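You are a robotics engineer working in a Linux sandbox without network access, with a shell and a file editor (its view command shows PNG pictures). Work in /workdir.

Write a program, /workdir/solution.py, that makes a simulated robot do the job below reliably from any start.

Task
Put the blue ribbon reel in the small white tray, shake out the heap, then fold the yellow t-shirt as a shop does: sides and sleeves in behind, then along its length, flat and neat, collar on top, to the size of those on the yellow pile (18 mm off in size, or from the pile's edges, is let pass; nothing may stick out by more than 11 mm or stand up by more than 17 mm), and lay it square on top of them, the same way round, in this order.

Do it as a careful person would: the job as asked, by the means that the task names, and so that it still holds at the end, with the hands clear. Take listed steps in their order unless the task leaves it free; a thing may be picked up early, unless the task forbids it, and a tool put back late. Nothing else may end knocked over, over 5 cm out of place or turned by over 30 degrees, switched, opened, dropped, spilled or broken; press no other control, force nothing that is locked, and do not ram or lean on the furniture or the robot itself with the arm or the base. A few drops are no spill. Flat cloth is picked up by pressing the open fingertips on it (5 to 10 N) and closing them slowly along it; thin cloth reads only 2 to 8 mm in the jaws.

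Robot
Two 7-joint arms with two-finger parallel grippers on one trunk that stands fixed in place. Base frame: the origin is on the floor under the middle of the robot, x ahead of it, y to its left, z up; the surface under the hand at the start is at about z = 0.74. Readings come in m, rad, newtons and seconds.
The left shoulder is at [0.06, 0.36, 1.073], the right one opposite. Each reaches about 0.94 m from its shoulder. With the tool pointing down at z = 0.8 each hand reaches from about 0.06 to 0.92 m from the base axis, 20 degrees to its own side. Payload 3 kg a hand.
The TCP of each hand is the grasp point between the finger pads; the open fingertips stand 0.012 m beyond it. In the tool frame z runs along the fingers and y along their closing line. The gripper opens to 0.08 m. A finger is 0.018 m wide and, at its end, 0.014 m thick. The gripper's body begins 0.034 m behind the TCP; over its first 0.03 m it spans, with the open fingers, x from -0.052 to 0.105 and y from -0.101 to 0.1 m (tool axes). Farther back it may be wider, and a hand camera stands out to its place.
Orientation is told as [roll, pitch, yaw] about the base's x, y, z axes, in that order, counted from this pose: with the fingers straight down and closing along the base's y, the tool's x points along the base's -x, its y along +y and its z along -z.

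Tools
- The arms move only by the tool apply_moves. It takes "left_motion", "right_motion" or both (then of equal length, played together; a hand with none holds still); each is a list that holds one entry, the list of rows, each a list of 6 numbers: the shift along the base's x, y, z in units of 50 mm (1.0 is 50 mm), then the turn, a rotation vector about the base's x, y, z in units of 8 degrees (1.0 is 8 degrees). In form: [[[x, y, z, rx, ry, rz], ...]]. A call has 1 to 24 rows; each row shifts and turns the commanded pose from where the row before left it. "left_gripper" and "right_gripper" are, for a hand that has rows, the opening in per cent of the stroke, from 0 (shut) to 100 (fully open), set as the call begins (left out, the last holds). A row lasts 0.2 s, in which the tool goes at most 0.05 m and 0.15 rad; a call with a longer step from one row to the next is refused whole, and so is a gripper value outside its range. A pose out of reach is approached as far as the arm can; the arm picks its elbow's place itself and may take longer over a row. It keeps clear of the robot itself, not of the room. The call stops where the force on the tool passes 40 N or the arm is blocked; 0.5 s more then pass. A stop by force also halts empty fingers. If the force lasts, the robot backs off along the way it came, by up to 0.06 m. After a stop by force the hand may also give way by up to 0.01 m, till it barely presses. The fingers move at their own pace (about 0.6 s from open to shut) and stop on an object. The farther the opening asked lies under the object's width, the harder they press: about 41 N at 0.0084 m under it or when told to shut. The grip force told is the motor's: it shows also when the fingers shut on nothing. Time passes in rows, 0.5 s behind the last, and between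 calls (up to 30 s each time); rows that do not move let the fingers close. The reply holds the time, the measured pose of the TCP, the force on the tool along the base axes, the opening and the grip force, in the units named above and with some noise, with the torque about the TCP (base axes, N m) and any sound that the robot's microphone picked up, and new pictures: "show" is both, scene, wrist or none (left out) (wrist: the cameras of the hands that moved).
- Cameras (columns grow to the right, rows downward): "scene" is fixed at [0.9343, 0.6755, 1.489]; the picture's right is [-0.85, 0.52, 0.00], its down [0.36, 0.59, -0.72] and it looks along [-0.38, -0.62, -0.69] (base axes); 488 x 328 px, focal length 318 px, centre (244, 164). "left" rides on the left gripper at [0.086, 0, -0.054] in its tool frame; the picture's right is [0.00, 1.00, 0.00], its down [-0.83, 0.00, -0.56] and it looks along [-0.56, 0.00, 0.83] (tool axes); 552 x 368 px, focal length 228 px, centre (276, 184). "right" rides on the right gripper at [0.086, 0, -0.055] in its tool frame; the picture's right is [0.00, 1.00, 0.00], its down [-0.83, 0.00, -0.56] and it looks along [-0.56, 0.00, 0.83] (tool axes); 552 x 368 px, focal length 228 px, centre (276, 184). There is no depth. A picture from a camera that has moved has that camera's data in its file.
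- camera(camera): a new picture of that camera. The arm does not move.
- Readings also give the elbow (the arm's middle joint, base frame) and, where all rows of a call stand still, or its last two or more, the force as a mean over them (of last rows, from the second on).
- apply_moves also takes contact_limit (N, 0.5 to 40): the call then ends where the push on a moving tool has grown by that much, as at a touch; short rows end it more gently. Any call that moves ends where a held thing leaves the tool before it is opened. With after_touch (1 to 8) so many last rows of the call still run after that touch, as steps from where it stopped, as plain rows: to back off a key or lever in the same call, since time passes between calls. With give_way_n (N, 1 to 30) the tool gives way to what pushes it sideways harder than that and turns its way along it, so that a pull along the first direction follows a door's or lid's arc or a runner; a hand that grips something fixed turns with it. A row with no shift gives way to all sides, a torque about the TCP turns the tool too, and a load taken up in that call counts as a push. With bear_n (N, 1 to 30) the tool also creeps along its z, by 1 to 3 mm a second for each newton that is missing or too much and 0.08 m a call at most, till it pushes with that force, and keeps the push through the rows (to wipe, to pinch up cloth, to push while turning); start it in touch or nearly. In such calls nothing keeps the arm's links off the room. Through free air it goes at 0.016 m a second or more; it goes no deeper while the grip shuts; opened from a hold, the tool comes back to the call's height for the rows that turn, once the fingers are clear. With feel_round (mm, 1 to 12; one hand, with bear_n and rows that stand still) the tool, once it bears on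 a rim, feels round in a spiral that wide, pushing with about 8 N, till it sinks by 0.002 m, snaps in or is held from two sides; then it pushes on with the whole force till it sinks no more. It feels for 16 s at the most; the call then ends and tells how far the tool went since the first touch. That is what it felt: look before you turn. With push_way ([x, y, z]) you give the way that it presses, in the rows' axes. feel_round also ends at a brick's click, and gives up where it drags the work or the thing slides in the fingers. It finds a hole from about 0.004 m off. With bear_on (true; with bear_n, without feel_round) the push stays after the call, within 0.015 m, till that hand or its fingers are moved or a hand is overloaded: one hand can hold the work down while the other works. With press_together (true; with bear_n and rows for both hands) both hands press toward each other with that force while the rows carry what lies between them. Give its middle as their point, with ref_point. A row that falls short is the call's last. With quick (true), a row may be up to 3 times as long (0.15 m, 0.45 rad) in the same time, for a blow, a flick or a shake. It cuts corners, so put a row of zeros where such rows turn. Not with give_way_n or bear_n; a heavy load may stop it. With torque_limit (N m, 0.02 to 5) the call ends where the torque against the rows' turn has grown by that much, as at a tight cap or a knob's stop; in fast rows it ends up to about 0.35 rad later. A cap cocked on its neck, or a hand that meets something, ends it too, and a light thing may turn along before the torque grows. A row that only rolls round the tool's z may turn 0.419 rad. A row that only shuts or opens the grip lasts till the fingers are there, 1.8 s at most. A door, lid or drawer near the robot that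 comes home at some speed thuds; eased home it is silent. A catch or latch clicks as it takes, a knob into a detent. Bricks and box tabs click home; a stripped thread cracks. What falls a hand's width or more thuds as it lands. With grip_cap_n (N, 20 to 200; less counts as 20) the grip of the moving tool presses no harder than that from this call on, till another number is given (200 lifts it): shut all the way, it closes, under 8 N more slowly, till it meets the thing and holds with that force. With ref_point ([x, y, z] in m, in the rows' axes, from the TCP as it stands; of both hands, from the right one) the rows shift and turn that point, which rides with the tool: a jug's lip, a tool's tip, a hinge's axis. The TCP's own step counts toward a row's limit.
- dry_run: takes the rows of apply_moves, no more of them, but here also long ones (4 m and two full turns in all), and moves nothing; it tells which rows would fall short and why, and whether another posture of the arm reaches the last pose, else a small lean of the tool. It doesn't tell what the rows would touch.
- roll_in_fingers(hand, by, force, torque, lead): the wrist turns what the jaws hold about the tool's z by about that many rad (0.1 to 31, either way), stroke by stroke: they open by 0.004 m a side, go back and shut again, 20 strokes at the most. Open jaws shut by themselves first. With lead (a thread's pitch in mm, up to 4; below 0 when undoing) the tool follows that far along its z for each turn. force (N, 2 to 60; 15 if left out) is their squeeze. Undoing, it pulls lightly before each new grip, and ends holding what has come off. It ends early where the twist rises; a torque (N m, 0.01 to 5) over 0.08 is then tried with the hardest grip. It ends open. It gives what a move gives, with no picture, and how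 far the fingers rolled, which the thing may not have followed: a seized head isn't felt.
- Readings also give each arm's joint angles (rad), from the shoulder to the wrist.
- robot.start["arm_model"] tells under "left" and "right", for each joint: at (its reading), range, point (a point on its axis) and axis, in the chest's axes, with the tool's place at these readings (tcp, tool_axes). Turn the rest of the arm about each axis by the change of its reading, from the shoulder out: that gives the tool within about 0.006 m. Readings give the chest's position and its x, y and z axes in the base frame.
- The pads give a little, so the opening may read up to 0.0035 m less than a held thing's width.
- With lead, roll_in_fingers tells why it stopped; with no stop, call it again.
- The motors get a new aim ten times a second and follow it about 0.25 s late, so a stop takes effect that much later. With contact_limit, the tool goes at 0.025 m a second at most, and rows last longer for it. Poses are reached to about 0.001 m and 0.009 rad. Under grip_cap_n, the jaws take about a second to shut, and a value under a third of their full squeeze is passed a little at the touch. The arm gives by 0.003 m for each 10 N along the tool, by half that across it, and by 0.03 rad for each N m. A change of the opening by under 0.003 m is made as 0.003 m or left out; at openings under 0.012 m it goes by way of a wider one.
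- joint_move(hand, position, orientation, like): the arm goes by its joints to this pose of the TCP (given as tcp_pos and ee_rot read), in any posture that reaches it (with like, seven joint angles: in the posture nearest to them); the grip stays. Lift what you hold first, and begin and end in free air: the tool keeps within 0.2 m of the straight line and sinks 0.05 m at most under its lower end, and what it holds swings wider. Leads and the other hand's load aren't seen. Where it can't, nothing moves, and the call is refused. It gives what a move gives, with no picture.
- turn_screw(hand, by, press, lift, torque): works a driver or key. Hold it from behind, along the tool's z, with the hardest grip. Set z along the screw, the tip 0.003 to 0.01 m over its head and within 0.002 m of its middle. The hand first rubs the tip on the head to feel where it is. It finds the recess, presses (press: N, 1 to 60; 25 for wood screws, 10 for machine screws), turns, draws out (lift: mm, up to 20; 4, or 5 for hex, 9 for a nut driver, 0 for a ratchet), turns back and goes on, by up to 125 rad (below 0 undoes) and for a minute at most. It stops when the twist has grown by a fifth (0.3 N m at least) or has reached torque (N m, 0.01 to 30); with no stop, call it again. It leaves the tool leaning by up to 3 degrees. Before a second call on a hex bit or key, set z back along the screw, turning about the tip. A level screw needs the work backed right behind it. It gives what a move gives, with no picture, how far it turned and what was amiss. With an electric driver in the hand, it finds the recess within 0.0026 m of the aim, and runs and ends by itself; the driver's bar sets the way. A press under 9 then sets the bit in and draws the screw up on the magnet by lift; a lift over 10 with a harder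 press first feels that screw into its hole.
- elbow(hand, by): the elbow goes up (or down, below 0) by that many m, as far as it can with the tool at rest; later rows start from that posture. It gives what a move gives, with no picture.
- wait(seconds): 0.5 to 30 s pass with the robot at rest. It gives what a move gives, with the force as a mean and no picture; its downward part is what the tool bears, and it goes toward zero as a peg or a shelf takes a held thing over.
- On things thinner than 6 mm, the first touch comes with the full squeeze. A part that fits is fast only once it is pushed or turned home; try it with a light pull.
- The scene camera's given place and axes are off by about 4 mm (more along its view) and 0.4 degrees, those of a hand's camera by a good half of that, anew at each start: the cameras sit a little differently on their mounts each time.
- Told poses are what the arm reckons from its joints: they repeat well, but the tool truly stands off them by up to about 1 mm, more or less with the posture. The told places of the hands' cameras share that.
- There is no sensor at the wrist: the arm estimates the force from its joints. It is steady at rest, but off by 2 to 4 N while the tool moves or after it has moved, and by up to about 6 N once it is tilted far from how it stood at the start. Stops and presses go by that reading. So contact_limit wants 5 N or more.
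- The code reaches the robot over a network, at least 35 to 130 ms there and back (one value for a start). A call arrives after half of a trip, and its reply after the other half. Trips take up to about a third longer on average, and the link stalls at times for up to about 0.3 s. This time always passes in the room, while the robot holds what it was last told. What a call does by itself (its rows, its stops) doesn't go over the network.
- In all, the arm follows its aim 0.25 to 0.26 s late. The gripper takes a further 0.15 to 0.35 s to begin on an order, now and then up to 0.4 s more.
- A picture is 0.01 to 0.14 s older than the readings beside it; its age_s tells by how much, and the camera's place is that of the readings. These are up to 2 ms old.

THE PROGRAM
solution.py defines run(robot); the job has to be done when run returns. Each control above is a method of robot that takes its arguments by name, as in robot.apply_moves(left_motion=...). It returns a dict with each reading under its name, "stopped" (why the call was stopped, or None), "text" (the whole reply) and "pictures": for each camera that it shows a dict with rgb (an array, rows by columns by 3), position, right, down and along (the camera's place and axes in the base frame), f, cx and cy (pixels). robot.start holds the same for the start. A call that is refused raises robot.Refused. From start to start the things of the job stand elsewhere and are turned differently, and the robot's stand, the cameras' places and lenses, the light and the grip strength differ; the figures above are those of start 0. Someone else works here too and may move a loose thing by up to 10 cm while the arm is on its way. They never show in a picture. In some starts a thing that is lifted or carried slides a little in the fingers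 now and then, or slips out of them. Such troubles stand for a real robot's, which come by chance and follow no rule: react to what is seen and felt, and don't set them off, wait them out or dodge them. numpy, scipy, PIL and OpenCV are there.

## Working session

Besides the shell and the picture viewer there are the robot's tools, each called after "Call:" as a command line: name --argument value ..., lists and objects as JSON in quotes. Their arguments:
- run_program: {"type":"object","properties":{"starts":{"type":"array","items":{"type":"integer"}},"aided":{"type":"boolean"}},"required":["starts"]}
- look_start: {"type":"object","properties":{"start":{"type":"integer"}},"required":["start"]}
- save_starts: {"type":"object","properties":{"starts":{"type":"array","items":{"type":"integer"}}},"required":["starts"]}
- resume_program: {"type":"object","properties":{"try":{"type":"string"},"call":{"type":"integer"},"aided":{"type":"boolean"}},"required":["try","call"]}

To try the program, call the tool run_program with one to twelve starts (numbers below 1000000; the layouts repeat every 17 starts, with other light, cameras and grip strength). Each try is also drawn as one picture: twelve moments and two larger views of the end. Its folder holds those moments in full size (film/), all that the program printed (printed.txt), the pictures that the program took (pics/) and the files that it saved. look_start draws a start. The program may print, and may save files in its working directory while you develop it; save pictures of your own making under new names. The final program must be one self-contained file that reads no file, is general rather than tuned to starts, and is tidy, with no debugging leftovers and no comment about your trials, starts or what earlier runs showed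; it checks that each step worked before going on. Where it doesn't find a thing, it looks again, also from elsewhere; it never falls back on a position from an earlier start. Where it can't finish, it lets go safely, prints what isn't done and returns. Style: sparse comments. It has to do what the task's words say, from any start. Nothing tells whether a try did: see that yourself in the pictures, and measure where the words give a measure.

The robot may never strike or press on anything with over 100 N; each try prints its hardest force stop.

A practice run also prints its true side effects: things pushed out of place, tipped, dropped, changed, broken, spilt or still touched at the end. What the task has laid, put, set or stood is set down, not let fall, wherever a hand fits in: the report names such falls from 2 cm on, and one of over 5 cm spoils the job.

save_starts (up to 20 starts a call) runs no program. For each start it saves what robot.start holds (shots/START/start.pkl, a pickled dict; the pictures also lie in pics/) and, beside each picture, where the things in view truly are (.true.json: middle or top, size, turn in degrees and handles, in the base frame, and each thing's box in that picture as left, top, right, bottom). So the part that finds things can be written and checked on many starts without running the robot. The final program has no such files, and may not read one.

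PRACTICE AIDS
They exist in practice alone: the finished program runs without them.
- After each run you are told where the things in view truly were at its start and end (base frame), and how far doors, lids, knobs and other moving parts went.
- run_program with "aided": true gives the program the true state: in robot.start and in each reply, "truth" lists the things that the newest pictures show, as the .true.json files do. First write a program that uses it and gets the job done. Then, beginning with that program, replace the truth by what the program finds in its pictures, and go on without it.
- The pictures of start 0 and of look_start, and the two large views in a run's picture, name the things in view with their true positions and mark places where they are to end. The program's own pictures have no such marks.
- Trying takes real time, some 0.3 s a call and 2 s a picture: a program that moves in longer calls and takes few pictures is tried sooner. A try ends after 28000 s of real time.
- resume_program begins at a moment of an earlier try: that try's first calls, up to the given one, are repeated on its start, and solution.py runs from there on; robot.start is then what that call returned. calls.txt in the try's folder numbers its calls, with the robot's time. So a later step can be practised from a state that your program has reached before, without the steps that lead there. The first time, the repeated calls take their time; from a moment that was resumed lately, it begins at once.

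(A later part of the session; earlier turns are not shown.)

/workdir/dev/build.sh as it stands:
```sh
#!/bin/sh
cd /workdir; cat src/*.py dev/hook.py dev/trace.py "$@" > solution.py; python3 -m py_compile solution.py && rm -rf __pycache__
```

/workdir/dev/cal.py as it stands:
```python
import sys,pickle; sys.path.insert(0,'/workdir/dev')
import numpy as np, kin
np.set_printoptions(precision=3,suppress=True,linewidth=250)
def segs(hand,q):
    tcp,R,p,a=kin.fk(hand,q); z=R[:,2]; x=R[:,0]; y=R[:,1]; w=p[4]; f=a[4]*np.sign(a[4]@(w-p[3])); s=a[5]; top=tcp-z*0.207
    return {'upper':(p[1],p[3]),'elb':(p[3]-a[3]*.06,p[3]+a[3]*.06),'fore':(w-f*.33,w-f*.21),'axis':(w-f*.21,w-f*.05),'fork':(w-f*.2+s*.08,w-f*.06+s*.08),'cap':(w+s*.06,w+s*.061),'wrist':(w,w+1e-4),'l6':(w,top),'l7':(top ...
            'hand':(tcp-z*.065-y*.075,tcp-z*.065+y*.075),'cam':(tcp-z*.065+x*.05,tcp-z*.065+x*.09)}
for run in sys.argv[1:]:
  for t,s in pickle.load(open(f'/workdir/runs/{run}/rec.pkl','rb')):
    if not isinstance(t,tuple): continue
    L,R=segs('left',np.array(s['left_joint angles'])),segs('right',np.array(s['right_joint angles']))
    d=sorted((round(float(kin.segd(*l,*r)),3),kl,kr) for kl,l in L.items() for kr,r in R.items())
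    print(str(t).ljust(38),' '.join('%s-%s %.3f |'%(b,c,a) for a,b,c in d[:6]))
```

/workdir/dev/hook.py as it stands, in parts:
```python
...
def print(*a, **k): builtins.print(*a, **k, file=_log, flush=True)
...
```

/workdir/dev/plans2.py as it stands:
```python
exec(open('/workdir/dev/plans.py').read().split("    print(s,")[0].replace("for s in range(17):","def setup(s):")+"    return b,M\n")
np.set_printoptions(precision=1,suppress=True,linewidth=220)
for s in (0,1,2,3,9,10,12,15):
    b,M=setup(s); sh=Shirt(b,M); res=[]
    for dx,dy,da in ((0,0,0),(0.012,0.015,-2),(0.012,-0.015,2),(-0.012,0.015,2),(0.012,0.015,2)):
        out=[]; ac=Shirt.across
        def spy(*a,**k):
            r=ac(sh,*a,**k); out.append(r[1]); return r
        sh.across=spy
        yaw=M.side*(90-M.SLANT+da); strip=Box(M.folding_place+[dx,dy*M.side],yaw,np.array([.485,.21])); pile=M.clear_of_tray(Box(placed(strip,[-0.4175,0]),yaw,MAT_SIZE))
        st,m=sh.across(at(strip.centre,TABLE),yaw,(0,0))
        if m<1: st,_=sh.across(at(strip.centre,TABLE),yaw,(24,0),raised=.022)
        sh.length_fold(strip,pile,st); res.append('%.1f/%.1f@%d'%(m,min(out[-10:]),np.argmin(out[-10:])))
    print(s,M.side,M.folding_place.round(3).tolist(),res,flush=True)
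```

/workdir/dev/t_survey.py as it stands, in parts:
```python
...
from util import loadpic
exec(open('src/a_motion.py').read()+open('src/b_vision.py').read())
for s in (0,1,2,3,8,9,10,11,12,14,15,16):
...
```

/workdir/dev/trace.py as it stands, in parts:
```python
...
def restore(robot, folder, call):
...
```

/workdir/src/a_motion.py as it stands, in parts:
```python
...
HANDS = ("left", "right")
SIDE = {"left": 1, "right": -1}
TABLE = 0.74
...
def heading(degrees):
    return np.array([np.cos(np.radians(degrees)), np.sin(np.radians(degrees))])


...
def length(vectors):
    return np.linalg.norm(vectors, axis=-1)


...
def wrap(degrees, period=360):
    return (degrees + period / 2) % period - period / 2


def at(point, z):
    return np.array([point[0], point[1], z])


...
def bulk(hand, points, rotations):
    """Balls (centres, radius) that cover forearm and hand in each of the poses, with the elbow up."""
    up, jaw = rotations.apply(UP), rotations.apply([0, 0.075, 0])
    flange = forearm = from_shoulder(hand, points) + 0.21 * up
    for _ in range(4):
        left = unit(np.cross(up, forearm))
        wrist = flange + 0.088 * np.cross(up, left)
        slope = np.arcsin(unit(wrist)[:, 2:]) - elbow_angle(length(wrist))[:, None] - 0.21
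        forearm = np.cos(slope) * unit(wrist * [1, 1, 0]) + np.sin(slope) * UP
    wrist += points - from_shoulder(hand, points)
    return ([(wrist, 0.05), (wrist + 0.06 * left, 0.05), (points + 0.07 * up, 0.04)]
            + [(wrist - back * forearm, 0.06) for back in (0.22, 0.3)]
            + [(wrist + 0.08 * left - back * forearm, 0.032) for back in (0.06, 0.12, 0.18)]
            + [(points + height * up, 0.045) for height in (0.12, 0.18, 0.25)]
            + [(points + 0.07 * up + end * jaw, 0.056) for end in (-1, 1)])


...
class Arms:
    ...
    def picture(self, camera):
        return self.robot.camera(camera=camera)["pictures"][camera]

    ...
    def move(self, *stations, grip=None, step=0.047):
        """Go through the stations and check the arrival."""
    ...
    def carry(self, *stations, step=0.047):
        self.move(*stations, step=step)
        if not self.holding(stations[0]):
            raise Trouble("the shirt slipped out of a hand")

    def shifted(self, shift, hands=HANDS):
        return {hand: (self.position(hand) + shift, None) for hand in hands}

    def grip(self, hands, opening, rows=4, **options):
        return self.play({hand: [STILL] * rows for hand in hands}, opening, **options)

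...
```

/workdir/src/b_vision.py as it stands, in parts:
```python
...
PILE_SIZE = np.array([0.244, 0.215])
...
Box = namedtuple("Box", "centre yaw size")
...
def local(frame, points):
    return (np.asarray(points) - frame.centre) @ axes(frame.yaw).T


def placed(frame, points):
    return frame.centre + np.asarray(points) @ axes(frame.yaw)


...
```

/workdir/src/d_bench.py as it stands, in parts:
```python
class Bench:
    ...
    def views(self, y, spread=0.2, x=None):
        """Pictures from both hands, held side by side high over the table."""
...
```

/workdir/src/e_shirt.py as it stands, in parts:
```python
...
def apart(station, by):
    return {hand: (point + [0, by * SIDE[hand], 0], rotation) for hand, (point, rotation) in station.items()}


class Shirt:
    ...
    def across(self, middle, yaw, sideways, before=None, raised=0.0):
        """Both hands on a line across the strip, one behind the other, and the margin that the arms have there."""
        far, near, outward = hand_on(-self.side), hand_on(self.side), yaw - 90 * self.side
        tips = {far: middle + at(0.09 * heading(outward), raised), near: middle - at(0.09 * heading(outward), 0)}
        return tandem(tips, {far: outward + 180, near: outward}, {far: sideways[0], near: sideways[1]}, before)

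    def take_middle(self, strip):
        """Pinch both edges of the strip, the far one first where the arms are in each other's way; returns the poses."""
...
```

View /tmp/a.png

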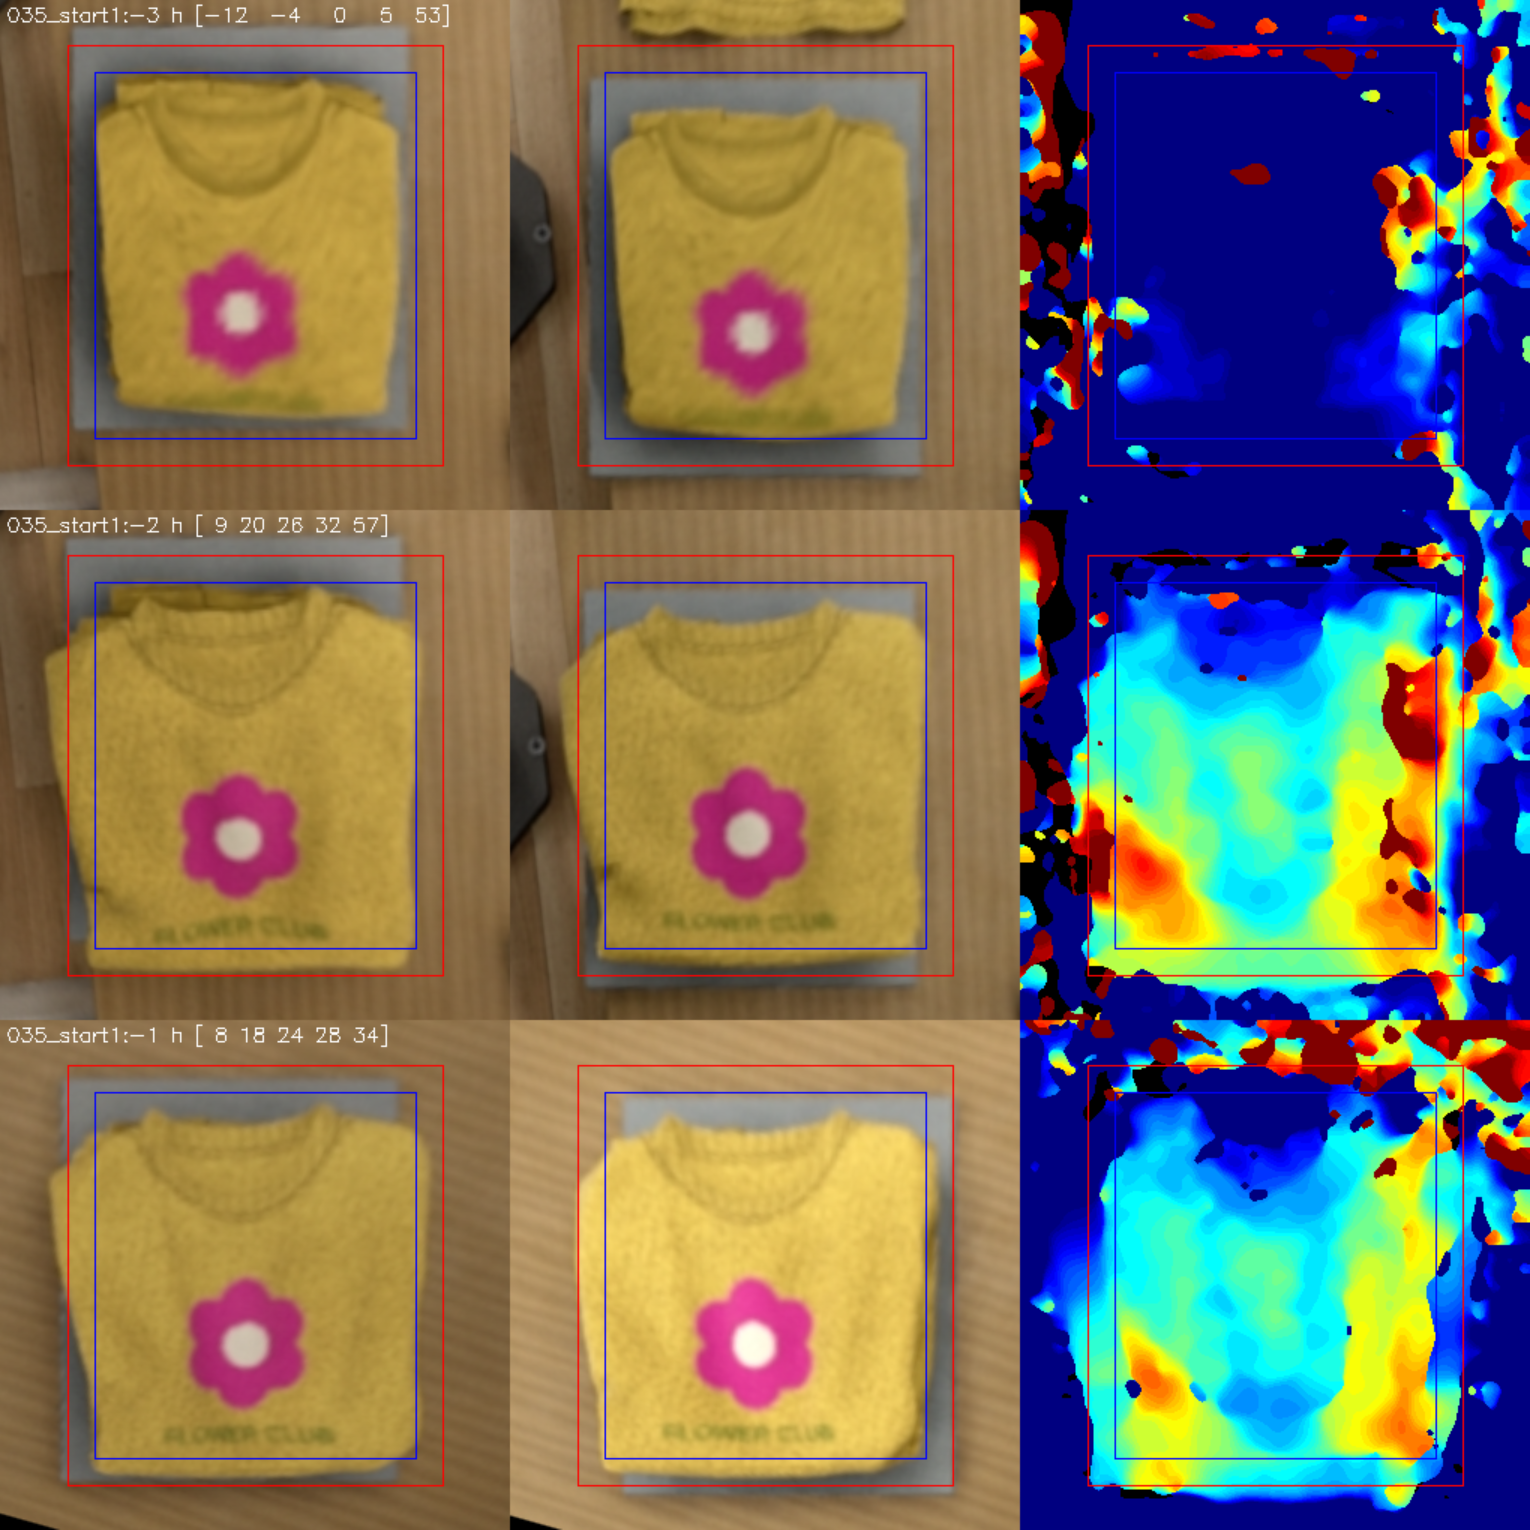

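```bash
cd /workdir && cat dev/mont.py; python3 dev/mont.py 4 400 240 runs/035_start12/v*.png; cp /tmp/a.png /tmp/b.png; python3 dev/mont.py 4 400 240 runs/035_start1/v*.png; grep '^  #' runs/035_start12/log.txt | tail -6 | cut -c1-300; tail -3 runs/035_start12/calls.txt | cut -c1-300; grep -v '^  #' runs/035_start12/log.txt | cut -c1-200 | grep -v -E '^TRUE|= pile' | head -30
```

```text
import sys,glob,cv2,numpy as np,os
def mont(files,out='/tmp/a.png',cols=3,w=488,h=326):
    ims=[]
    for f in files:
        im=cv2.imread(f) if isinstance(f,str) else f
        s=min(w/im.shape[1],h/im.shape[0]); im=cv2.resize(im,None,fx=s,fy=s,interpolation=cv2.INTER_AREA if s<1 else cv2.INTER_CUBIC)
        c=np.zeros((h,w,3),'u1'); c[:im.shape[0],:im.shape[1]]=im[:h,:w]
        if isinstance(f,str): cv2.putText(c,f.replace('runs/','').replace('pics/','').replace('start','s')[:-4][-34:],(3,12),0,0.42,(0,0,255),1)
        ims.append(c)
    while len(ims)%cols: ims.append(np.zeros((h,w,3),'u1'))
    cv2.imwrite(out,np.vstack([np.hstack(ims[i:i+cols]) for i in range(0,len(ims),cols)]))
if __name__=='__main__':
    mont(sys.argv[4:],cols=int(sys.argv[1]),w=int(sys.argv[2]),h=int(sys.argv[3]))
  #193 t=448.6 left_gr=100.0 right_g=100.0 l [0.516, 0.41, 1.22] [0, 10, 0] F[2.3, -0.6, 1.1] g0.0800 r [0.517, 0.09, 1.22] [0, 10, 0] F[0.1, -0.6, 0.0] g0.0795  
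  #194 t=449.9 elbow {'hand': 'left', 'by': 0.3}
  #197 t=453.4 joint_move {'hand': 'right', 'position': [0.5, -0.36, 1.07], 'orientation': [0, 0, 0], 'like': [0, -0.3, 0, 2.4, 0, 1.0, 0]} 0] / right_elbow: [0.0391, -0.3601, 1.399] / chest position: [-0.0002, 0.0, 1.0729] / chest axes: [[1.0, -0.0001, 0.0], [0.0001, 1.0, 0.0], [0.0, 0.0, 1.0]]
  #198 t=455.1 joint_move {'hand': 'left', 'position': [0.5, 0.36, 1.07], 'orientation': [0, 0, 0], 'like': [0, -0.3, 0, 2.4, 0, 1.0, 0]} 0] / right_elbow: [0.0391, -0.3601, 1.399] / chest position: [-0.0002, 0.0, 1.0729] / chest axes: [[1.0, 0.0, 0.0001], [0.0, 1.0, 0.0], [-0.0001, 0.0, 1.0]]
  #199 t=460.3 left_gr=55.0 right_g=55.0 l [0.663, 0.031, 1.0] [0, 0, -172] F[1.4, -1.5, 2.1] g0.0441 r [0.486, -0.312, 1.001] [0, 3, 8] F[1.6, -1.5, 1.4] g0.0435  
  #200 t=463.8  l [0.663, -0.093, 0.876] [0, -1, -172] F[2.7, -1.7, 0.6] g0.0441 r [0.487, -0.19, 0.877] [0, 3, 7] F[-0.1, -3.1, -0.7] g0.0435 stopped in row 6 (left hand): the arm was blocked (arm near the other arm); the commanded pose is now the measured one stopped in row 6 (left hand): the arm 
198 455.1 s joint_move
199 460.3 s apply_moves
200 463.8 s apply_moves
> survey real 1
= seen_in [0.544, 0.076, 0.789]
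= seen_in [0.544, 0.076, 0.789]
> pick [0.544, 0.076, 0.789] 0 real 10
= seen_in [0.546, 0.076, 0.789]
= seen_in [0.546, 0.078, 0.789]
> put 0 real 17
> make_room mask(0.030) real 53
> bring Box([0.555, 0.209],-15.0,[0.3, 0.25]) [1, 1] 0.020 6 real 53
> slide Box([0.555, 0.209],-15.0,[0.3, 0.25]) [1, 1] real 53
> look_at_pile [0.555, 0.209] real 81
> bring Box([0.525, 0.33],-83.0,[0.3, 0.25]) [-1, 1] 0.020 6 real 88
> slide Box([0.525, 0.33],-83.0,[0.3, 0.25]) [-1, 1] real 88
> look_at_pile [0.525, 0.33] real 113
> work_on mask(0.029) mask(0.000) real 124
> spread_by_tips mask(0.029) real 124
> lift_by_tip mask(0.029) real 124
> trail right real 283
> work_on mask(0.048) mask(0.001) real 385
> spread_by_tips mask(0.048) real 385
> spread {left:([0.537, 0.014, 0.752],R),right:([0.744, -0.368, 0.752],R)} 0.620 0.440 real 385
> work_on mask(0.115) mask(0.001) real 643
= fit_shirt Lie([0.796, -0.129],4.7,m0.47,ov0.602)
= best_hold (0.153,({left:([0.574, 0.001, 0.752],R),right:([0.597, -0.297, 0.752],R)},0.311,0.460))
> spread {left:([0.574, 0.001, 0.752],R),right:([0.597, -0.297, 0.752],R)} 0.311 0.460 real 643
> work_on mask(0.157) mask(0.000) real 839
= fit_shirt Lie([0.613, -0.154],179.7,m0.63,ov0.883)
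= best_hold (0.156,({left:([0.833, 0.003, 0.752],R),right:([0.431, -0.068, 0.752],R)},0.429,0.390))
> spread {left:([0.833, 0.003, 0.752],R),right:([0.431, -0.068, 0.752],R)} 0.429 0.390 real 839
> work_on mask(0.143) mask(0.000) real 1048
```

View /tmp/a.png

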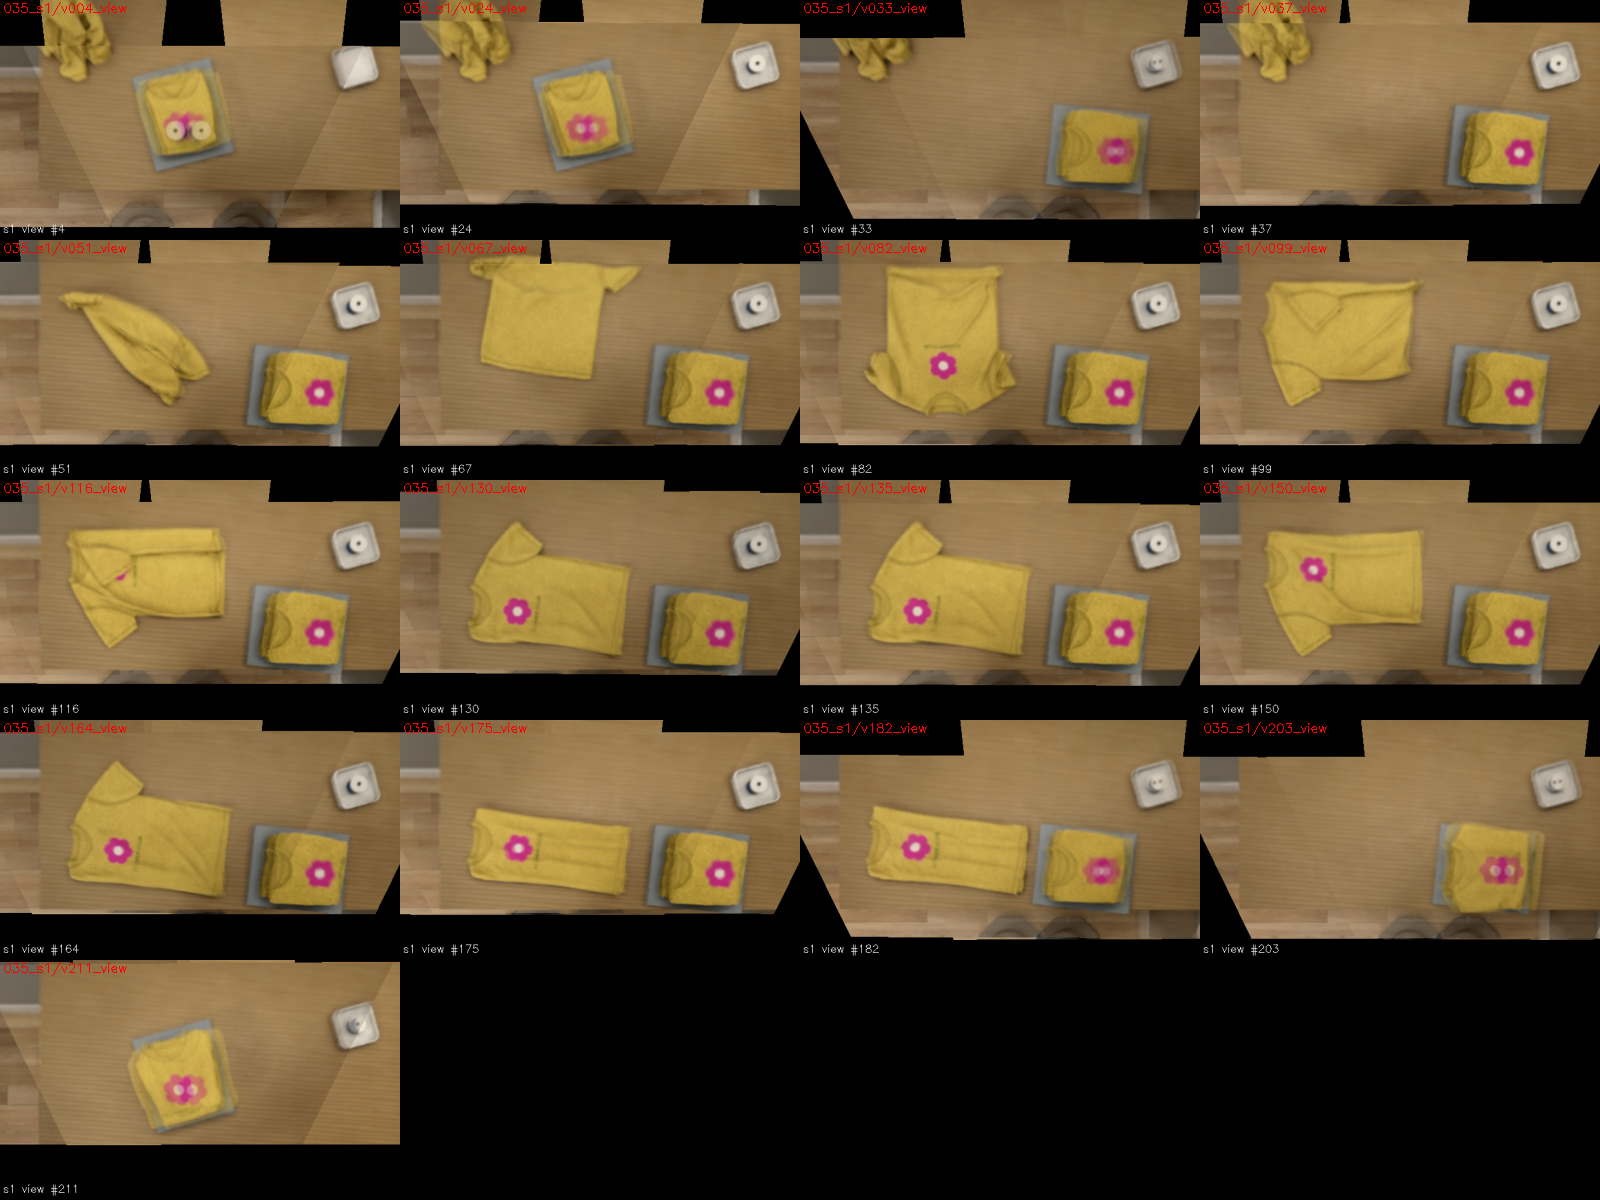

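View /tmp/b.png

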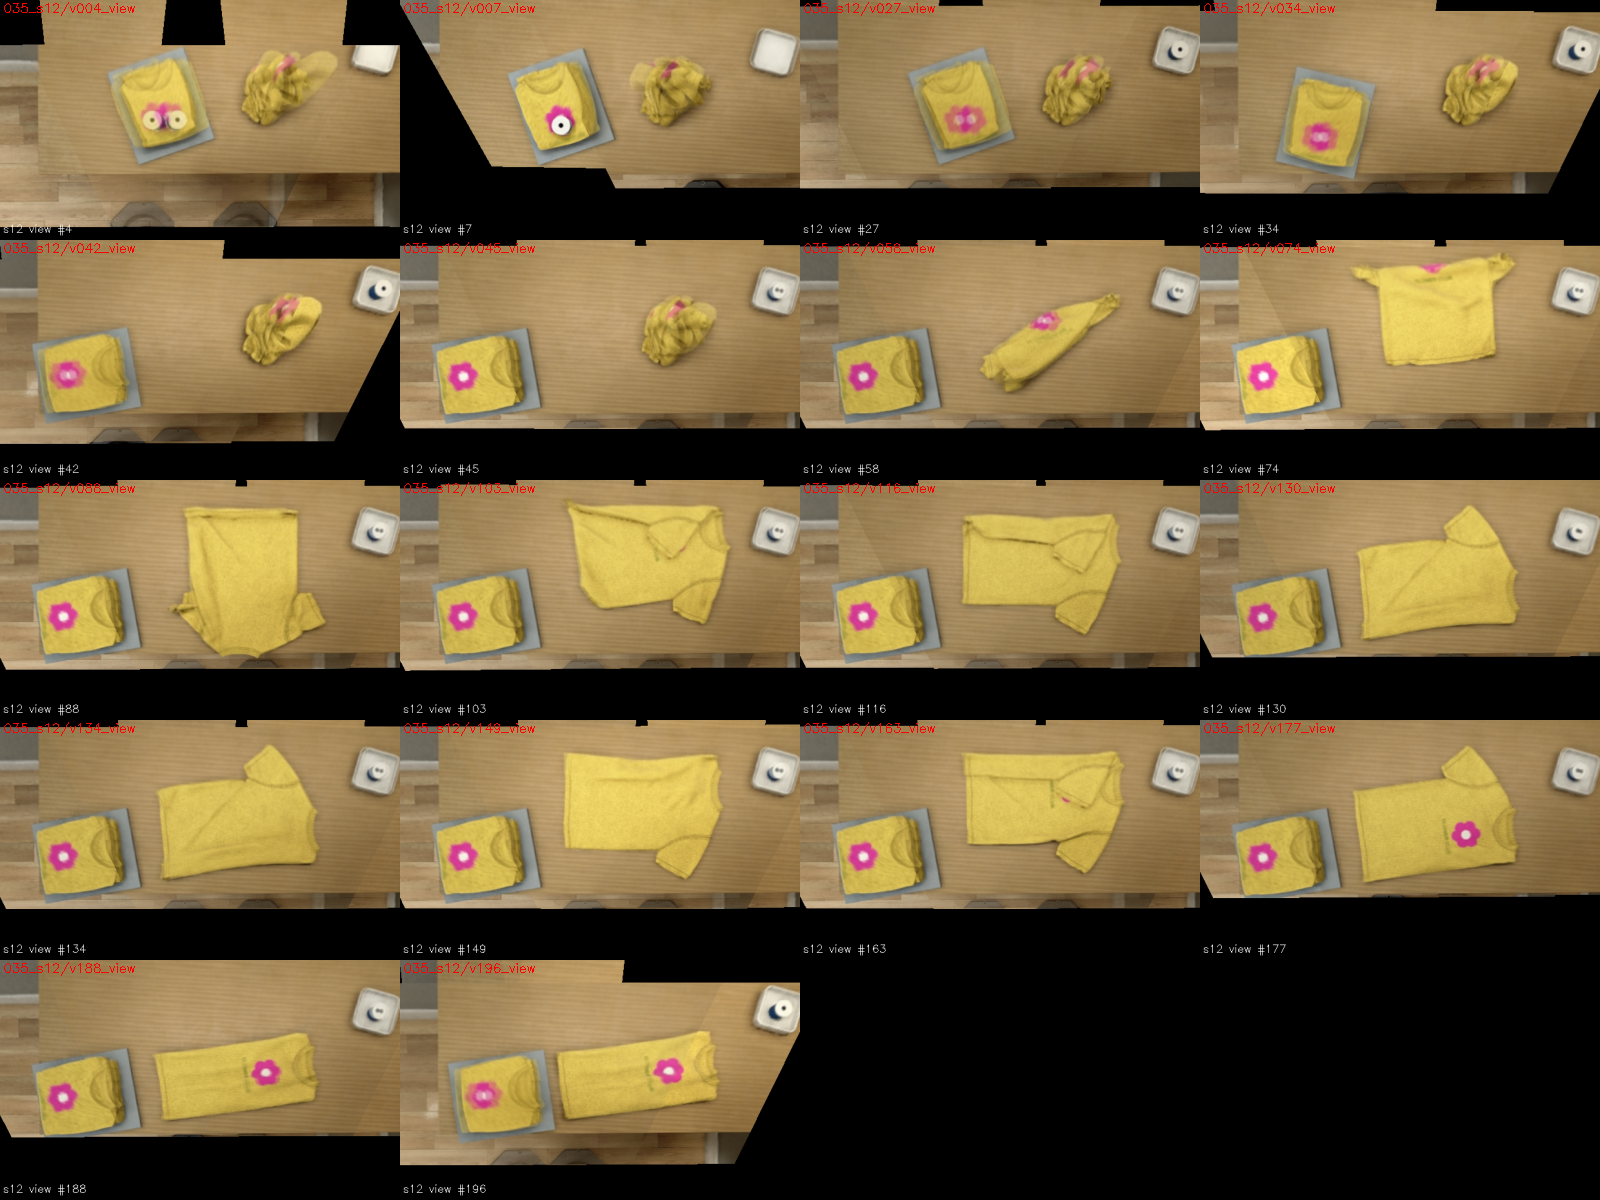

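View /workdir/runs/035_start12/film.png

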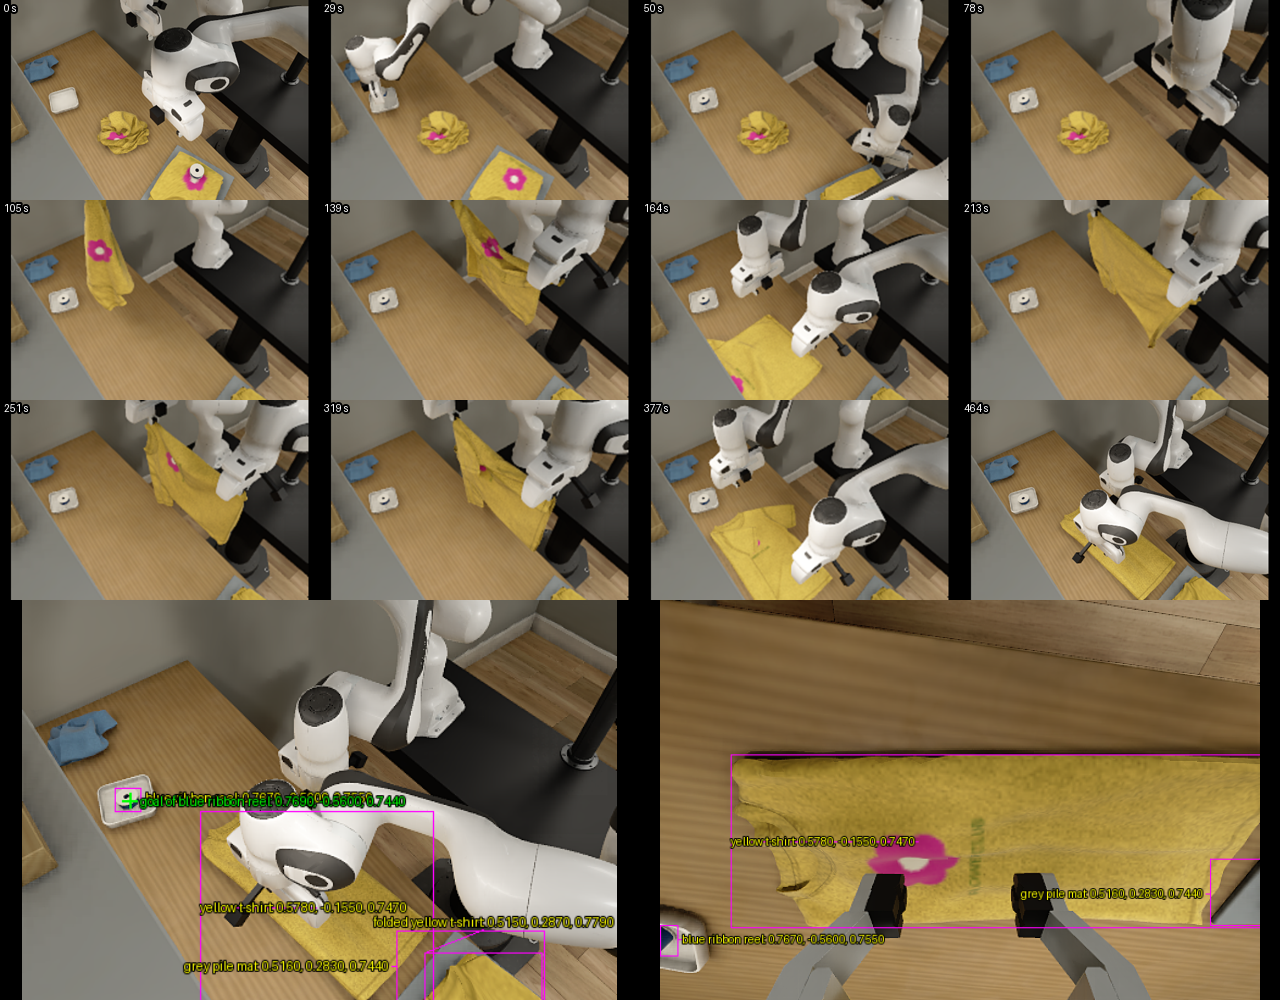

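```bash
cd /workdir && sed -i "s/s=a\[5\]; top/s=a[5]*(1 if hand=='right' else -1); top/" dev/cal.py && python3 dev/cal.py 034_start5 032_start0 | cut -c1-170
```

```text
((0.489, 0.155, 91.7), 'pinch')        l7-fork 0.123 | l7-cap 0.136 | l6-fork 0.148 | l6-cap 0.149 | l7-hand 0.181 | l7-axis 0.183 |
((0.489, 0.155, 91.7), 0)              cap-fork 0.120 | l7-cap 0.136 | l6-cap 0.137 | cap-cap 0.140 | fork-fork 0.141 | hand-cap 0.149 |
((0.489, 0.155, 91.7), 1)              l7-axis 0.125 | l7-fork 0.128 | l6-axis 0.138 | l6-fork 0.148 | l7-l6 0.151 | l7-wrist 0.151 |
((0.475, 0.26, 89), 'pinch')           l7-cap 0.126 | l6-cap 0.129 | l7-fork 0.135 | l6-fork 0.148 | fork-fork 0.165 | cap-fork 0.167 |
((0.475, 0.26, 89), 0)                 hand-cap 0.114 | hand-l7 0.139 | l7-hand 0.139 | hand-hand 0.147 | hand-l6 0.154 | hand-fork 0.158 |
((0.475, 0.26, 89), 'stop')            hand-cap 0.117 | l7-hand 0.145 | hand-l7 0.149 | hand-hand 0.153 | hand-l6 0.159 | hand-wrist 0.159 |
((0.5, 0.21, 92), 'pinch')             l7-fork 0.120 | l7-cap 0.126 | l6-cap 0.131 | l6-fork 0.137 | l6-l6 0.181 | l6-wrist 0.181 |
((0.5, 0.21, 92), 0)                   hand-cap 0.123 | cap-fork 0.129 | cap-cap 0.136 | l7-cap 0.145 | l7-hand 0.150 | fork-fork 0.151 |
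((0.5, 0.21, 92), 1)                   l7-fork 0.094 | l6-fork 0.119 | l7-axis 0.124 | l6-cap 0.133 | l7-cap 0.133 | l6-axis 0.138 |
((0.475, 0.175, 88), 'pinch')          l7-fork 0.126 | l7-cap 0.129 | l6-cap 0.143 | l6-fork 0.152 | l7-hand 0.174 | l7-l6 0.180 |
((0.475, 0.175, 88), 0)                cap-fork 0.136 | l6-cap 0.143 | l7-cap 0.143 | cap-cap 0.153 | fork-fork 0.156 | hand-cap 0.160 |
((0.475, 0.175, 88), 1)                l7-axis 0.109 | l7-fork 0.123 | l6-axis 0.127 | l6-l6 0.139 | l6-wrist 0.139 | l7-l6 0.139 |
((0.54, 0.226, 90), 'pinch')           fork-l7 0.112 | axis-l7 0.117 | fork-l6 0.127 | axis-l6 0.133 | cap-l6 0.139 | cap-l7 0.139 |
((0.54, 0.226, 90), 0)                 fork-l7 0.078 | axis-l7 0.100 | fork-l6 0.107 | axis-l6 0.117 | cap-l7 0.128 | cap-l6 0.129 |
((0.54, 0.226, 90), 'stop')            axis-l7 0.037 | axis-l6 0.067 | fork-l7 0.079 | fork-l6 0.094 | fork-axis 0.095 | fore-l7 0.101 |
((0.5, 0.225, 90), 'pinch')            l7-cap 0.121 | l6-cap 0.123 | l7-fork 0.123 | l6-fork 0.137 | fork-fork 0.172 | cap-fork 0.173 |
((0.5, 0.225, 90), 'stop')             hand-cap 0.125 | cap-fork 0.143 | cap-cap 0.146 | l7-hand 0.154 | l7-cap 0.157 | hand-fork 0.159 |
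((0.48, -0.134, -90), 'pinch')         fork-l7 0.107 | cap-l7 0.113 | fork-l6 0.120 | cap-l6 0.121 | l6-l7 0.173 | wrist-l7 0.173 |
((0.48, -0.134, -90), 'stop')          fork-l7 0.126 | fork-l6 0.134 | cap-l7 0.137 | cap-l6 0.141 | l6-l7 0.198 | wrist-l7 0.198 |
((0.54, -0.226, -90), 'pinch')         l7-fork 0.125 | l7-axis 0.132 | l6-fork 0.144 | l6-axis 0.151 | wrist-fork 0.155 | l7-fore 0.156 |
((0.54, -0.226, -90), 0)               l7-fork 0.116 | l7-axis 0.132 | l6-fork 0.140 | l7-fore 0.142 | l6-axis 0.148 | wrist-fork 0.167 |
((0.54, -0.226, -90), 'stop')          hand-cap 0.126 | cap-fork 0.132 | l7-cap 0.148 | fork-fork 0.149 | hand-fork 0.153 | cap-cap 0.155 |
((0.465, 0.183, 20, 8, 0.1), 'stop')   l7-fork 0.073 | l6-fork 0.090 | l7-cap 0.139 | l6-cap 0.140 | l7-axis 0.149 | l6-axis 0.154 |
((0.465, 0.183, 28, 8, 0.1), 'pinch')  l6-fork 0.161 | l7-fork 0.161 | l6-cap 0.173 | wrist-cap 0.176 | wrist-fork 0.176 | l7-cap 0.178 |
((0.465, 0.183, 28, 8, 0.1), 'stop')   l7-fork 0.166 | l6-fork 0.168 | l7-cap 0.177 | l6-cap 0.178 | hand-hand 0.201 | hand-cap 0.210 |
((0.465, 0.183, 20, 0, 0.1), 'pinch')  l7-fork 0.115 | l6-fork 0.123 | l6-cap 0.140 | l7-cap 0.144 | wrist-cap 0.150 | axis-fork 0.152 |
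((0.465, 0.183, 20, 0, 0.1), 0)        l7-cap 0.115 | l6-cap 0.116 | l7-fork 0.124 | l6-fork 0.125 | hand-cap 0.153 | hand-fork 0.166 |
((0.465, 0.183, 20, 0, 0.1), 1)        l7-fork 0.123 | l6-fork 0.130 | l6-cap 0.148 | l7-cap 0.148 | wrist-fork 0.194 | hand-hand 0.197 |
((0.465, 0.183, 20, 0, 0.1), 2)        l7-fork 0.122 | l6-fork 0.135 | l7-axis 0.138 | wrist-fork 0.145 | l6-cap 0.149 | l6-axis 0.151 |
((0.465, 0.183, 28, 0, 0.1), 'pinch')  l6-fork 0.162 | l7-fork 0.162 | l7-cap 0.178 | l6-cap 0.181 | hand-cap 0.205 | hand-hand 0.206 |
((0.465, 0.183, 28, 0, 0.1), 0)        l6-cap 0.127 | l7-cap 0.127 | l7-fork 0.131 | l6-fork 0.132 | hand-cap 0.161 | hand-fork 0.173 |
((0.465, 0.183, 28, 0, 0.1), 1)        l7-fork 0.146 | l6-fork 0.153 | l7-cap 0.173 | l6-cap 0.174 | hand-hand 0.205 | hand-cap 0.214 |
((0.465, 0.183, 28, 0, 0.1), 2)        l7-fork 0.151 | l7-axis 0.162 | l6-fork 0.166 | l6-axis 0.174 | fork-upper 0.177 | l7-cap 0.181 |
((0.465, 0.183, 20, 16, 0.1), 'pinch') l7-fork 0.137 | l6-fork 0.142 | l6-cap 0.154 | l7-cap 0.154 | hand-hand 0.196 | hand-cap 0.201 |
((0.465, 0.183, 20, 16, 0.1), 'stop')  l6-hand 0.195 | wrist-hand 0.195 | hand-hand 0.201 | l7-cap 0.202 | l6-cap 0.203 | l7-hand 0.204 |
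((0.51, 0.183, 20, 8, 0.1), 'pinch')   l6-fork 0.124 | l7-fork 0.124 | l7-cap 0.141 | l6-cap 0.146 | axis-fork 0.171 | fore-fork 0.172 |
((0.51, 0.183, 20, 8, 0.1), 0)         hand-cap 0.117 | l7-cap 0.133 | hand-fork 0.138 | l6-cap 0.147 | l7-fork 0.148 | l6-fork 0.151 |
((0.51, 0.183, 20, 8, 0.1), 1)         l7-fork 0.132 | l6-fork 0.137 | l6-cap 0.153 | l7-cap 0.153 | hand-cap 0.192 | hand-hand 0.198 |
((0.51, 0.183, 20, 8, 0.1), 2)         l7-fork 0.135 | l7-axis 0.144 | l6-fork 0.153 | l6-axis 0.156 | l6-cap 0.165 | l7-cap 0.165 |
((0.51, 0.183, 28, 8, 0.1), 'pinch')   l6-fork 0.152 | l7-fork 0.152 | l7-cap 0.167 | l6-cap 0.172 | hand-cap 0.189 | hand-fork 0.199 |
((0.51, 0.183, 28, 8, 0.1), 0)         hand-cap 0.131 | hand-fork 0.151 | l7-cap 0.157 | l6-cap 0.170 | hand-l6 0.172 | hand-wrist 0.172 |
((0.51, 0.183, 28, 8, 0.1), 1)         l7-fork 0.166 | l6-fork 0.167 | l7-cap 0.181 | l6-cap 0.182 | hand-cap 0.204 | hand-hand 0.205 |
((0.51, 0.183, 28, 8, 0.1), 2)         l7-fork 0.150 | l6-fork 0.167 | l7-axis 0.179 | fork-upper 0.182 | l6-axis 0.187 | l7-cap 0.187 |
((0.51, 0.183, 28, 0, 0.1), 'stop')    l7-fork 0.148 | l6-fork 0.152 | l7-cap 0.160 | hand-fork 0.165 | hand-cap 0.167 | l6-cap 0.175 |
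((0.51, 0.13, 28, 8, 0.1), 'pinch')    l7-fork 0.160 | l6-fork 0.161 | l7-cap 0.179 | l6-cap 0.181 | hand-hand 0.206 | hand-cap 0.209 |
((0.51, 0.13, 28, 8, 0.1), 0)          hand-cap 0.167 | hand-fork 0.171 | l7-cap 0.174 | l7-fork 0.178 | l6-fork 0.180 | l6-cap 0.183 |
((0.51, 0.13, 28, 8, 0.1), 1)          l7-fork 0.172 | l6-fork 0.173 | l7-cap 0.185 | l6-cap 0.186 | hand-cap 0.205 | hand-hand 0.207 |
((0.51, 0.13, 28, 8, 0.1), 2)          l7-fork 0.161 | l6-fork 0.165 | l7-cap 0.178 | l6-cap 0.185 | hand-l6 0.191 | hand-wrist 0.191 |
((0.54, 0.183, 28, 8, 0.1), 'pinch')   l6-fork 0.157 | l7-fork 0.157 | l7-cap 0.160 | l6-cap 0.169 | hand-cap 0.170 | hand-fork 0.177 |
((0.54, 0.183, 28, 8, 0.1), 0)         hand-cap 0.128 | hand-fork 0.150 | hand-l6 0.177 | hand-wrist 0.177 | l7-cap 0.179 | hand-l7 0.186 |
((0.54, 0.183, 28, 8, 0.1), 1)         l6-fork 0.187 | l7-fork 0.187 | l7-cap 0.194 | l6-cap 0.197 | hand-fork 0.203 | hand-cap 0.204 |
((0.54, 0.183, 28, 8, 0.1), 2)         l7-fork 0.141 | l6-fork 0.149 | l7-cap 0.179 | l6-cap 0.181 | hand-hand 0.207 | l6-axis 0.207 |
((0.51, 0.235, 28, 8, 0.1), 'stop')    l7-fork 0.148 | l6-fork 0.149 | l7-cap 0.151 | hand-cap 0.157 | l6-cap 0.162 | hand-fork 0.166 |
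```

```bash
cd /workdir && python3 - <<'E'
def sub(p,old,new,count=1):
    s=open(p).read(); assert s.count(old)>=1,(p,old); open(p,'w').write(s.replace(old,new,count))
A='src/a_motion.py'
sub(A,"""    return ([(wrist, 0.05), (wrist + 0.06 * left, 0.05),""","""    inner = -SIDE[hand] * left
    return ([(wrist, 0.05), (wrist + 0.06 * inner, 0.05),""")
sub(A,"(wrist + 0.08 * left - back","(wrist + 0.08 * inner - back")
E
python3 dev/plans2.py
cat > dev/x36.py <<'E'

def tell(arms, frame, tag):
    arms.picture('scene')
    for t in arms.robot.truth or []:
        if t['name'] == 'yellow t-shirt':
            L = lambda ps: ' '.join('(%4d %4d %3d)' % (*np.round(local(frame, p[:2]) * 1000), round((p[2] - TABLE) * 1000)) for p in ps)
            print('T', tag, 'own', L(t['own_corners']), 'neck', L([t['neck']]), 'corners', L(sorted(t['corners'], key=lambda p: tuple(np.sign(local(frame, p[:2]) - local(frame, t['centre'][:2]))))), 'top', t['top_z'], 'real %.0f' % (time.time() - _T0))
def stations_of(shirt, strip, pile, first, path):
    end = placed(pile, [0.018 - PILE_SIZE[0] / 2, 0])
    run, turn = length(end - strip.centre), wrap(pile.yaw - strip.yaw)
    stations = [first]
    for way, height, sideways in path(run):
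        part = np.clip((way - 0.05) / 0.2, 0, 1)
        point = (1 - part) * placed(strip, [-way, 0]) + part * (end + heading(pile.yaw) * (run - way))
        stations.append(shirt.across(at(point, TABLE + height), strip.yaw + turn * part, [sideways] * 2, stations[-1])[0])
    return stations[1:]
def finish(arms, bench, pile):
    arms.grip(HANDS, 40)
    onward = -0.02 * heading(pile.yaw)
    clear = arms.shifted(at(onward, 0.09))
    arms.move(arms.shifted(at(onward, 0.005)), clear, step=0.03)
    arms.move(apart(clear, 0.14))
    bench.views(-0.25, 0.16, 0.53); tell(arms, pile, 'end')
STRIP = Box(np.array([0.53, 0.14]), 82.9, np.array([0.492, 0.205]))
E
cat > dev/e36.py <<'E'
def run(robot):
    arms, bench, mat, shirt = restore(robot, '035_start1', 184)
    pile = bench.pile
    tell(arms, STRIP, 'start')
    first = shirt.take_middle(STRIP)
    tell(arms, STRIP, 'pinched')
    path = lambda run: ((-0.005, 0.038, 24), (-0.05, 0.108, 28), (-0.1, 0.158, 28), (-0.03, 0.163, 28), (0.09, 0.148, 24), (0.18, 0.116, 20), (0.3, 0.11, 16), (run - 0.13, 0.105, 16), (run - 0.06, 0.1, 16), (run, 0.08, 16))
    for i, st in enumerate(stations_of(shirt, STRIP, pile, first, path)):
        arms.carry(st, step=0.028); tell(arms, STRIP, i)
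    finish(arms, bench, pile)
E
sh dev/build.sh dev/x36.py dev/e36.py; sed -n 180,186p runs/035_start1/calls.txt
```

```text
0 1 [0.491, 0.14] ['1.0/1.0@0', '0.7/2.0@3', '0.8/2.0@0', '0.8/2.0@0', '0.5/2.0@0']
1 1 [0.526, 0.14] ['0.5/2.0@2', '0.3/2.0@1', '0.3/2.0@0', '0.4/2.0@0', '0.1/1.7@0']
2 1 [0.491, 0.14] ['1.0/1.0@0', '0.7/2.0@3', '0.8/2.0@0', '0.8/2.0@0', '0.5/2.0@0']
3 -1 [0.491, -0.214] ['-0.0/1.6@0', '-0.0/1.4@3', '-0.1/1.6@0', '-0.2/1.4@3', '-0.4/1.1@3']
9 -1 [0.491, -0.134] ['1.0/1.0@0', '0.7/2.0@8', '0.8/2.0@0', '0.9/2.0@0', '0.5/2.0@0']
10 1 [0.526, 0.14] ['0.5/2.0@2', '0.3/2.0@1', '0.3/2.0@0', '0.4/2.0@0', '0.1/1.7@0']
12 -1 [0.576, -0.14] ['0.0/1.5@3', '-0.3/1.1@3', '-0.1/1.4@3', '-0.1/1.3@3', '-0.3/1.0@3']
15 -1 [0.526, -0.214] ['-0.2/1.0@3', '-0.5/0.7@3', '-0.4/1.0@3', '-0.6/0.6@3', '-0.8/0.4@3']
180 402.4 s apply_moves
181 402.4 s camera
182 402.5 s camera
183 405.9 s joint_move
184 407.4 s joint_move
185 413.4 s apply_moves
186 415.8 s apply_moves
```

Call:
resume_program --try "035_start1" --call 184 --aided true

```text
start 1: the program ran to its end; ended at 465 s after 41 calls; force stops 0; side effects: tee board was pushed out of place; picture: runs/036_start1/film.png
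truly, at the start (base frame, m): blue ribbon reel middle [0.514, 0.015, 0.8], turned -76.0 degrees; small white tray top [0.73, -0.496, 0.744], turned -74.0 degrees; yellow t-shirt middle [0.808, 0.372, 0.775], its own corners (two of the hem, then the upper outer ends) [[0.869, 0.394, 0.741], [0.816, 0.349, 0.741], [0.704, 0.387, 0.742], [0.785, 0.412, 0.741]], the middle of its top edge [0.793, 0.394, 0.817], 17% lying open; folded yellow t-shirt middle [0.578, 0.032, 0.779], turned -75.0 degrees; folded yellow t-shirt middle [0.586, 0.041, 0.758], turned -76.0 degrees; grey pile mat middle [0.582, 0.033, 0.744], turned -76.0 degrees
truly, at the end (base frame, m): blue ribbon reel middle [0.732, -0.496, 0.755], turned -127.0 degrees; small white tray top [0.73, -0.496, 0.744], turned -74.0 degrees; yellow t-shirt middle [0.464, -0.33, 0.797], its own corners (two of the hem, then the upper outer ends) [[0.417, -0.22, 0.796], [0.546, -0.224, 0.799], [0.452, -0.273, 0.799], [0.477, -0.276, 0.794]], the middle of its top edge [0.468, -0.212, 0.794], 30% lying open
```

```bash
cd /workdir; grep -E '^T |Trace|Error|Trouble' runs/036_start1/log.txt | cut -c1-330; python3 dev/mont.py 4 488 328 $(ls runs/036_start1/pics/*scene.png | tail -13 | head -12)
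```

```text
T start own (-235   45  11) (-236  -58   2) ( 151   42   6) ( 149  -37   1) neck ( 235   -1   2) corners (-235 -105  12) (-241   99   4) ( 228 -101  21) ( 224  100  13) top 0.763 real 1888
T pinched own (-221   52  10) (-219  -68   2) ( 133   42   5) ( 143  -33   1) neck ( 216   -5   2) corners (-217 -112   2) (-227  106   4) ( 206 -104  25) ( 202  105  14) top 0.774 real 2036
T 0 own (-216   51  10) (-214  -67   2) ( 132   43   5) ( 141  -32   1) neck ( 215   -5   2) corners (-213 -111   2) (-222  104   4) ( 206 -102  25) ( 201  106  14) top 0.795 real 2053
T 1 own (-127   51  10) (-128  -61   2) ( 131   44   6) ( 137  -29   1) neck ( 215   -4   2) corners (-129 -105   2) (-136  105   4) ( 205 -101  25) ( 204  105  13) top 0.864 real 2068
T 2 own ( -27   53   7) ( -30  -60   2) ( 119   29  11) ( 100   -8   2) neck ( 212   -2   2) corners ( -37 -101   2) ( -38  108   2) ( 213  -84   1) ( 207  104   8) top 0.914 real 2080
T 3 own ( -27   54   8) ( -30  -60   2) (  60   22  10) (  42   -5   5) neck ( 142    8   2) corners ( -37 -101   2) ( -39  108   3) ( 141 -102   1) ( 124  120   1) top 0.92 real 2097
T 4 own ( -47   51   4) ( -32  -60   2) ( -18   25  18) ( -26   -4  16) neck (  50   10   2) corners ( -98  -99 110) (-103  106 127) (  42 -111   2) (  23  133   1) top 0.907 real 2114
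T 5 own ( -86   52   2) ( -68  -57   1) ( -74   26  19) ( -81   -2  11) neck (  -6   13   2) corners (-179 -100 111) (-193  107 105) (  -7  -96   9) ( -37  136   1) top 0.875 real 2136
T 6 own (-201   51   2) (-183  -57   1) (-190   26  19) (-197   -2  11) neck (-123   13   2) corners (-299 -100 106) (-313  106 100) (-124  -96   9) (-153  135   1) top 0.869 real 2153
T 7 own (-260   58  13) (-253  -64  11) (-297   23  43) (-300    1  40) neck (-251   12   3) corners (-436 -102 101) (-446  103  92) (-244  -98  23) (-273  139  21) top 0.864 real 2172
T 8 own (-312   62  53) (-302  -64  50) (-360   23  59) (-361   -2  55) neck (-299   13  49) corners (-506 -104  96) (-516  102  86) (-311 -115  52) (-334  139  44) top 0.859 real 2187
T 9 own (-371   68  56) (-359  -61  59) (-419   25  59) (-419    1  54) neck (-357   18  54) corners (-566 -105  76) (-579  100  69) (-357 -106  56) (-369  118  45) top 0.84 real 2207
T end own (  92   67  56) ( 101  -62  59) (  43   27  59) (  42    2  54) neck ( 105   17  54) corners (-118 -100  44) (-122  106  45) ( 103 -107  57) (  95  118  44) top 0.82 real 2245
```

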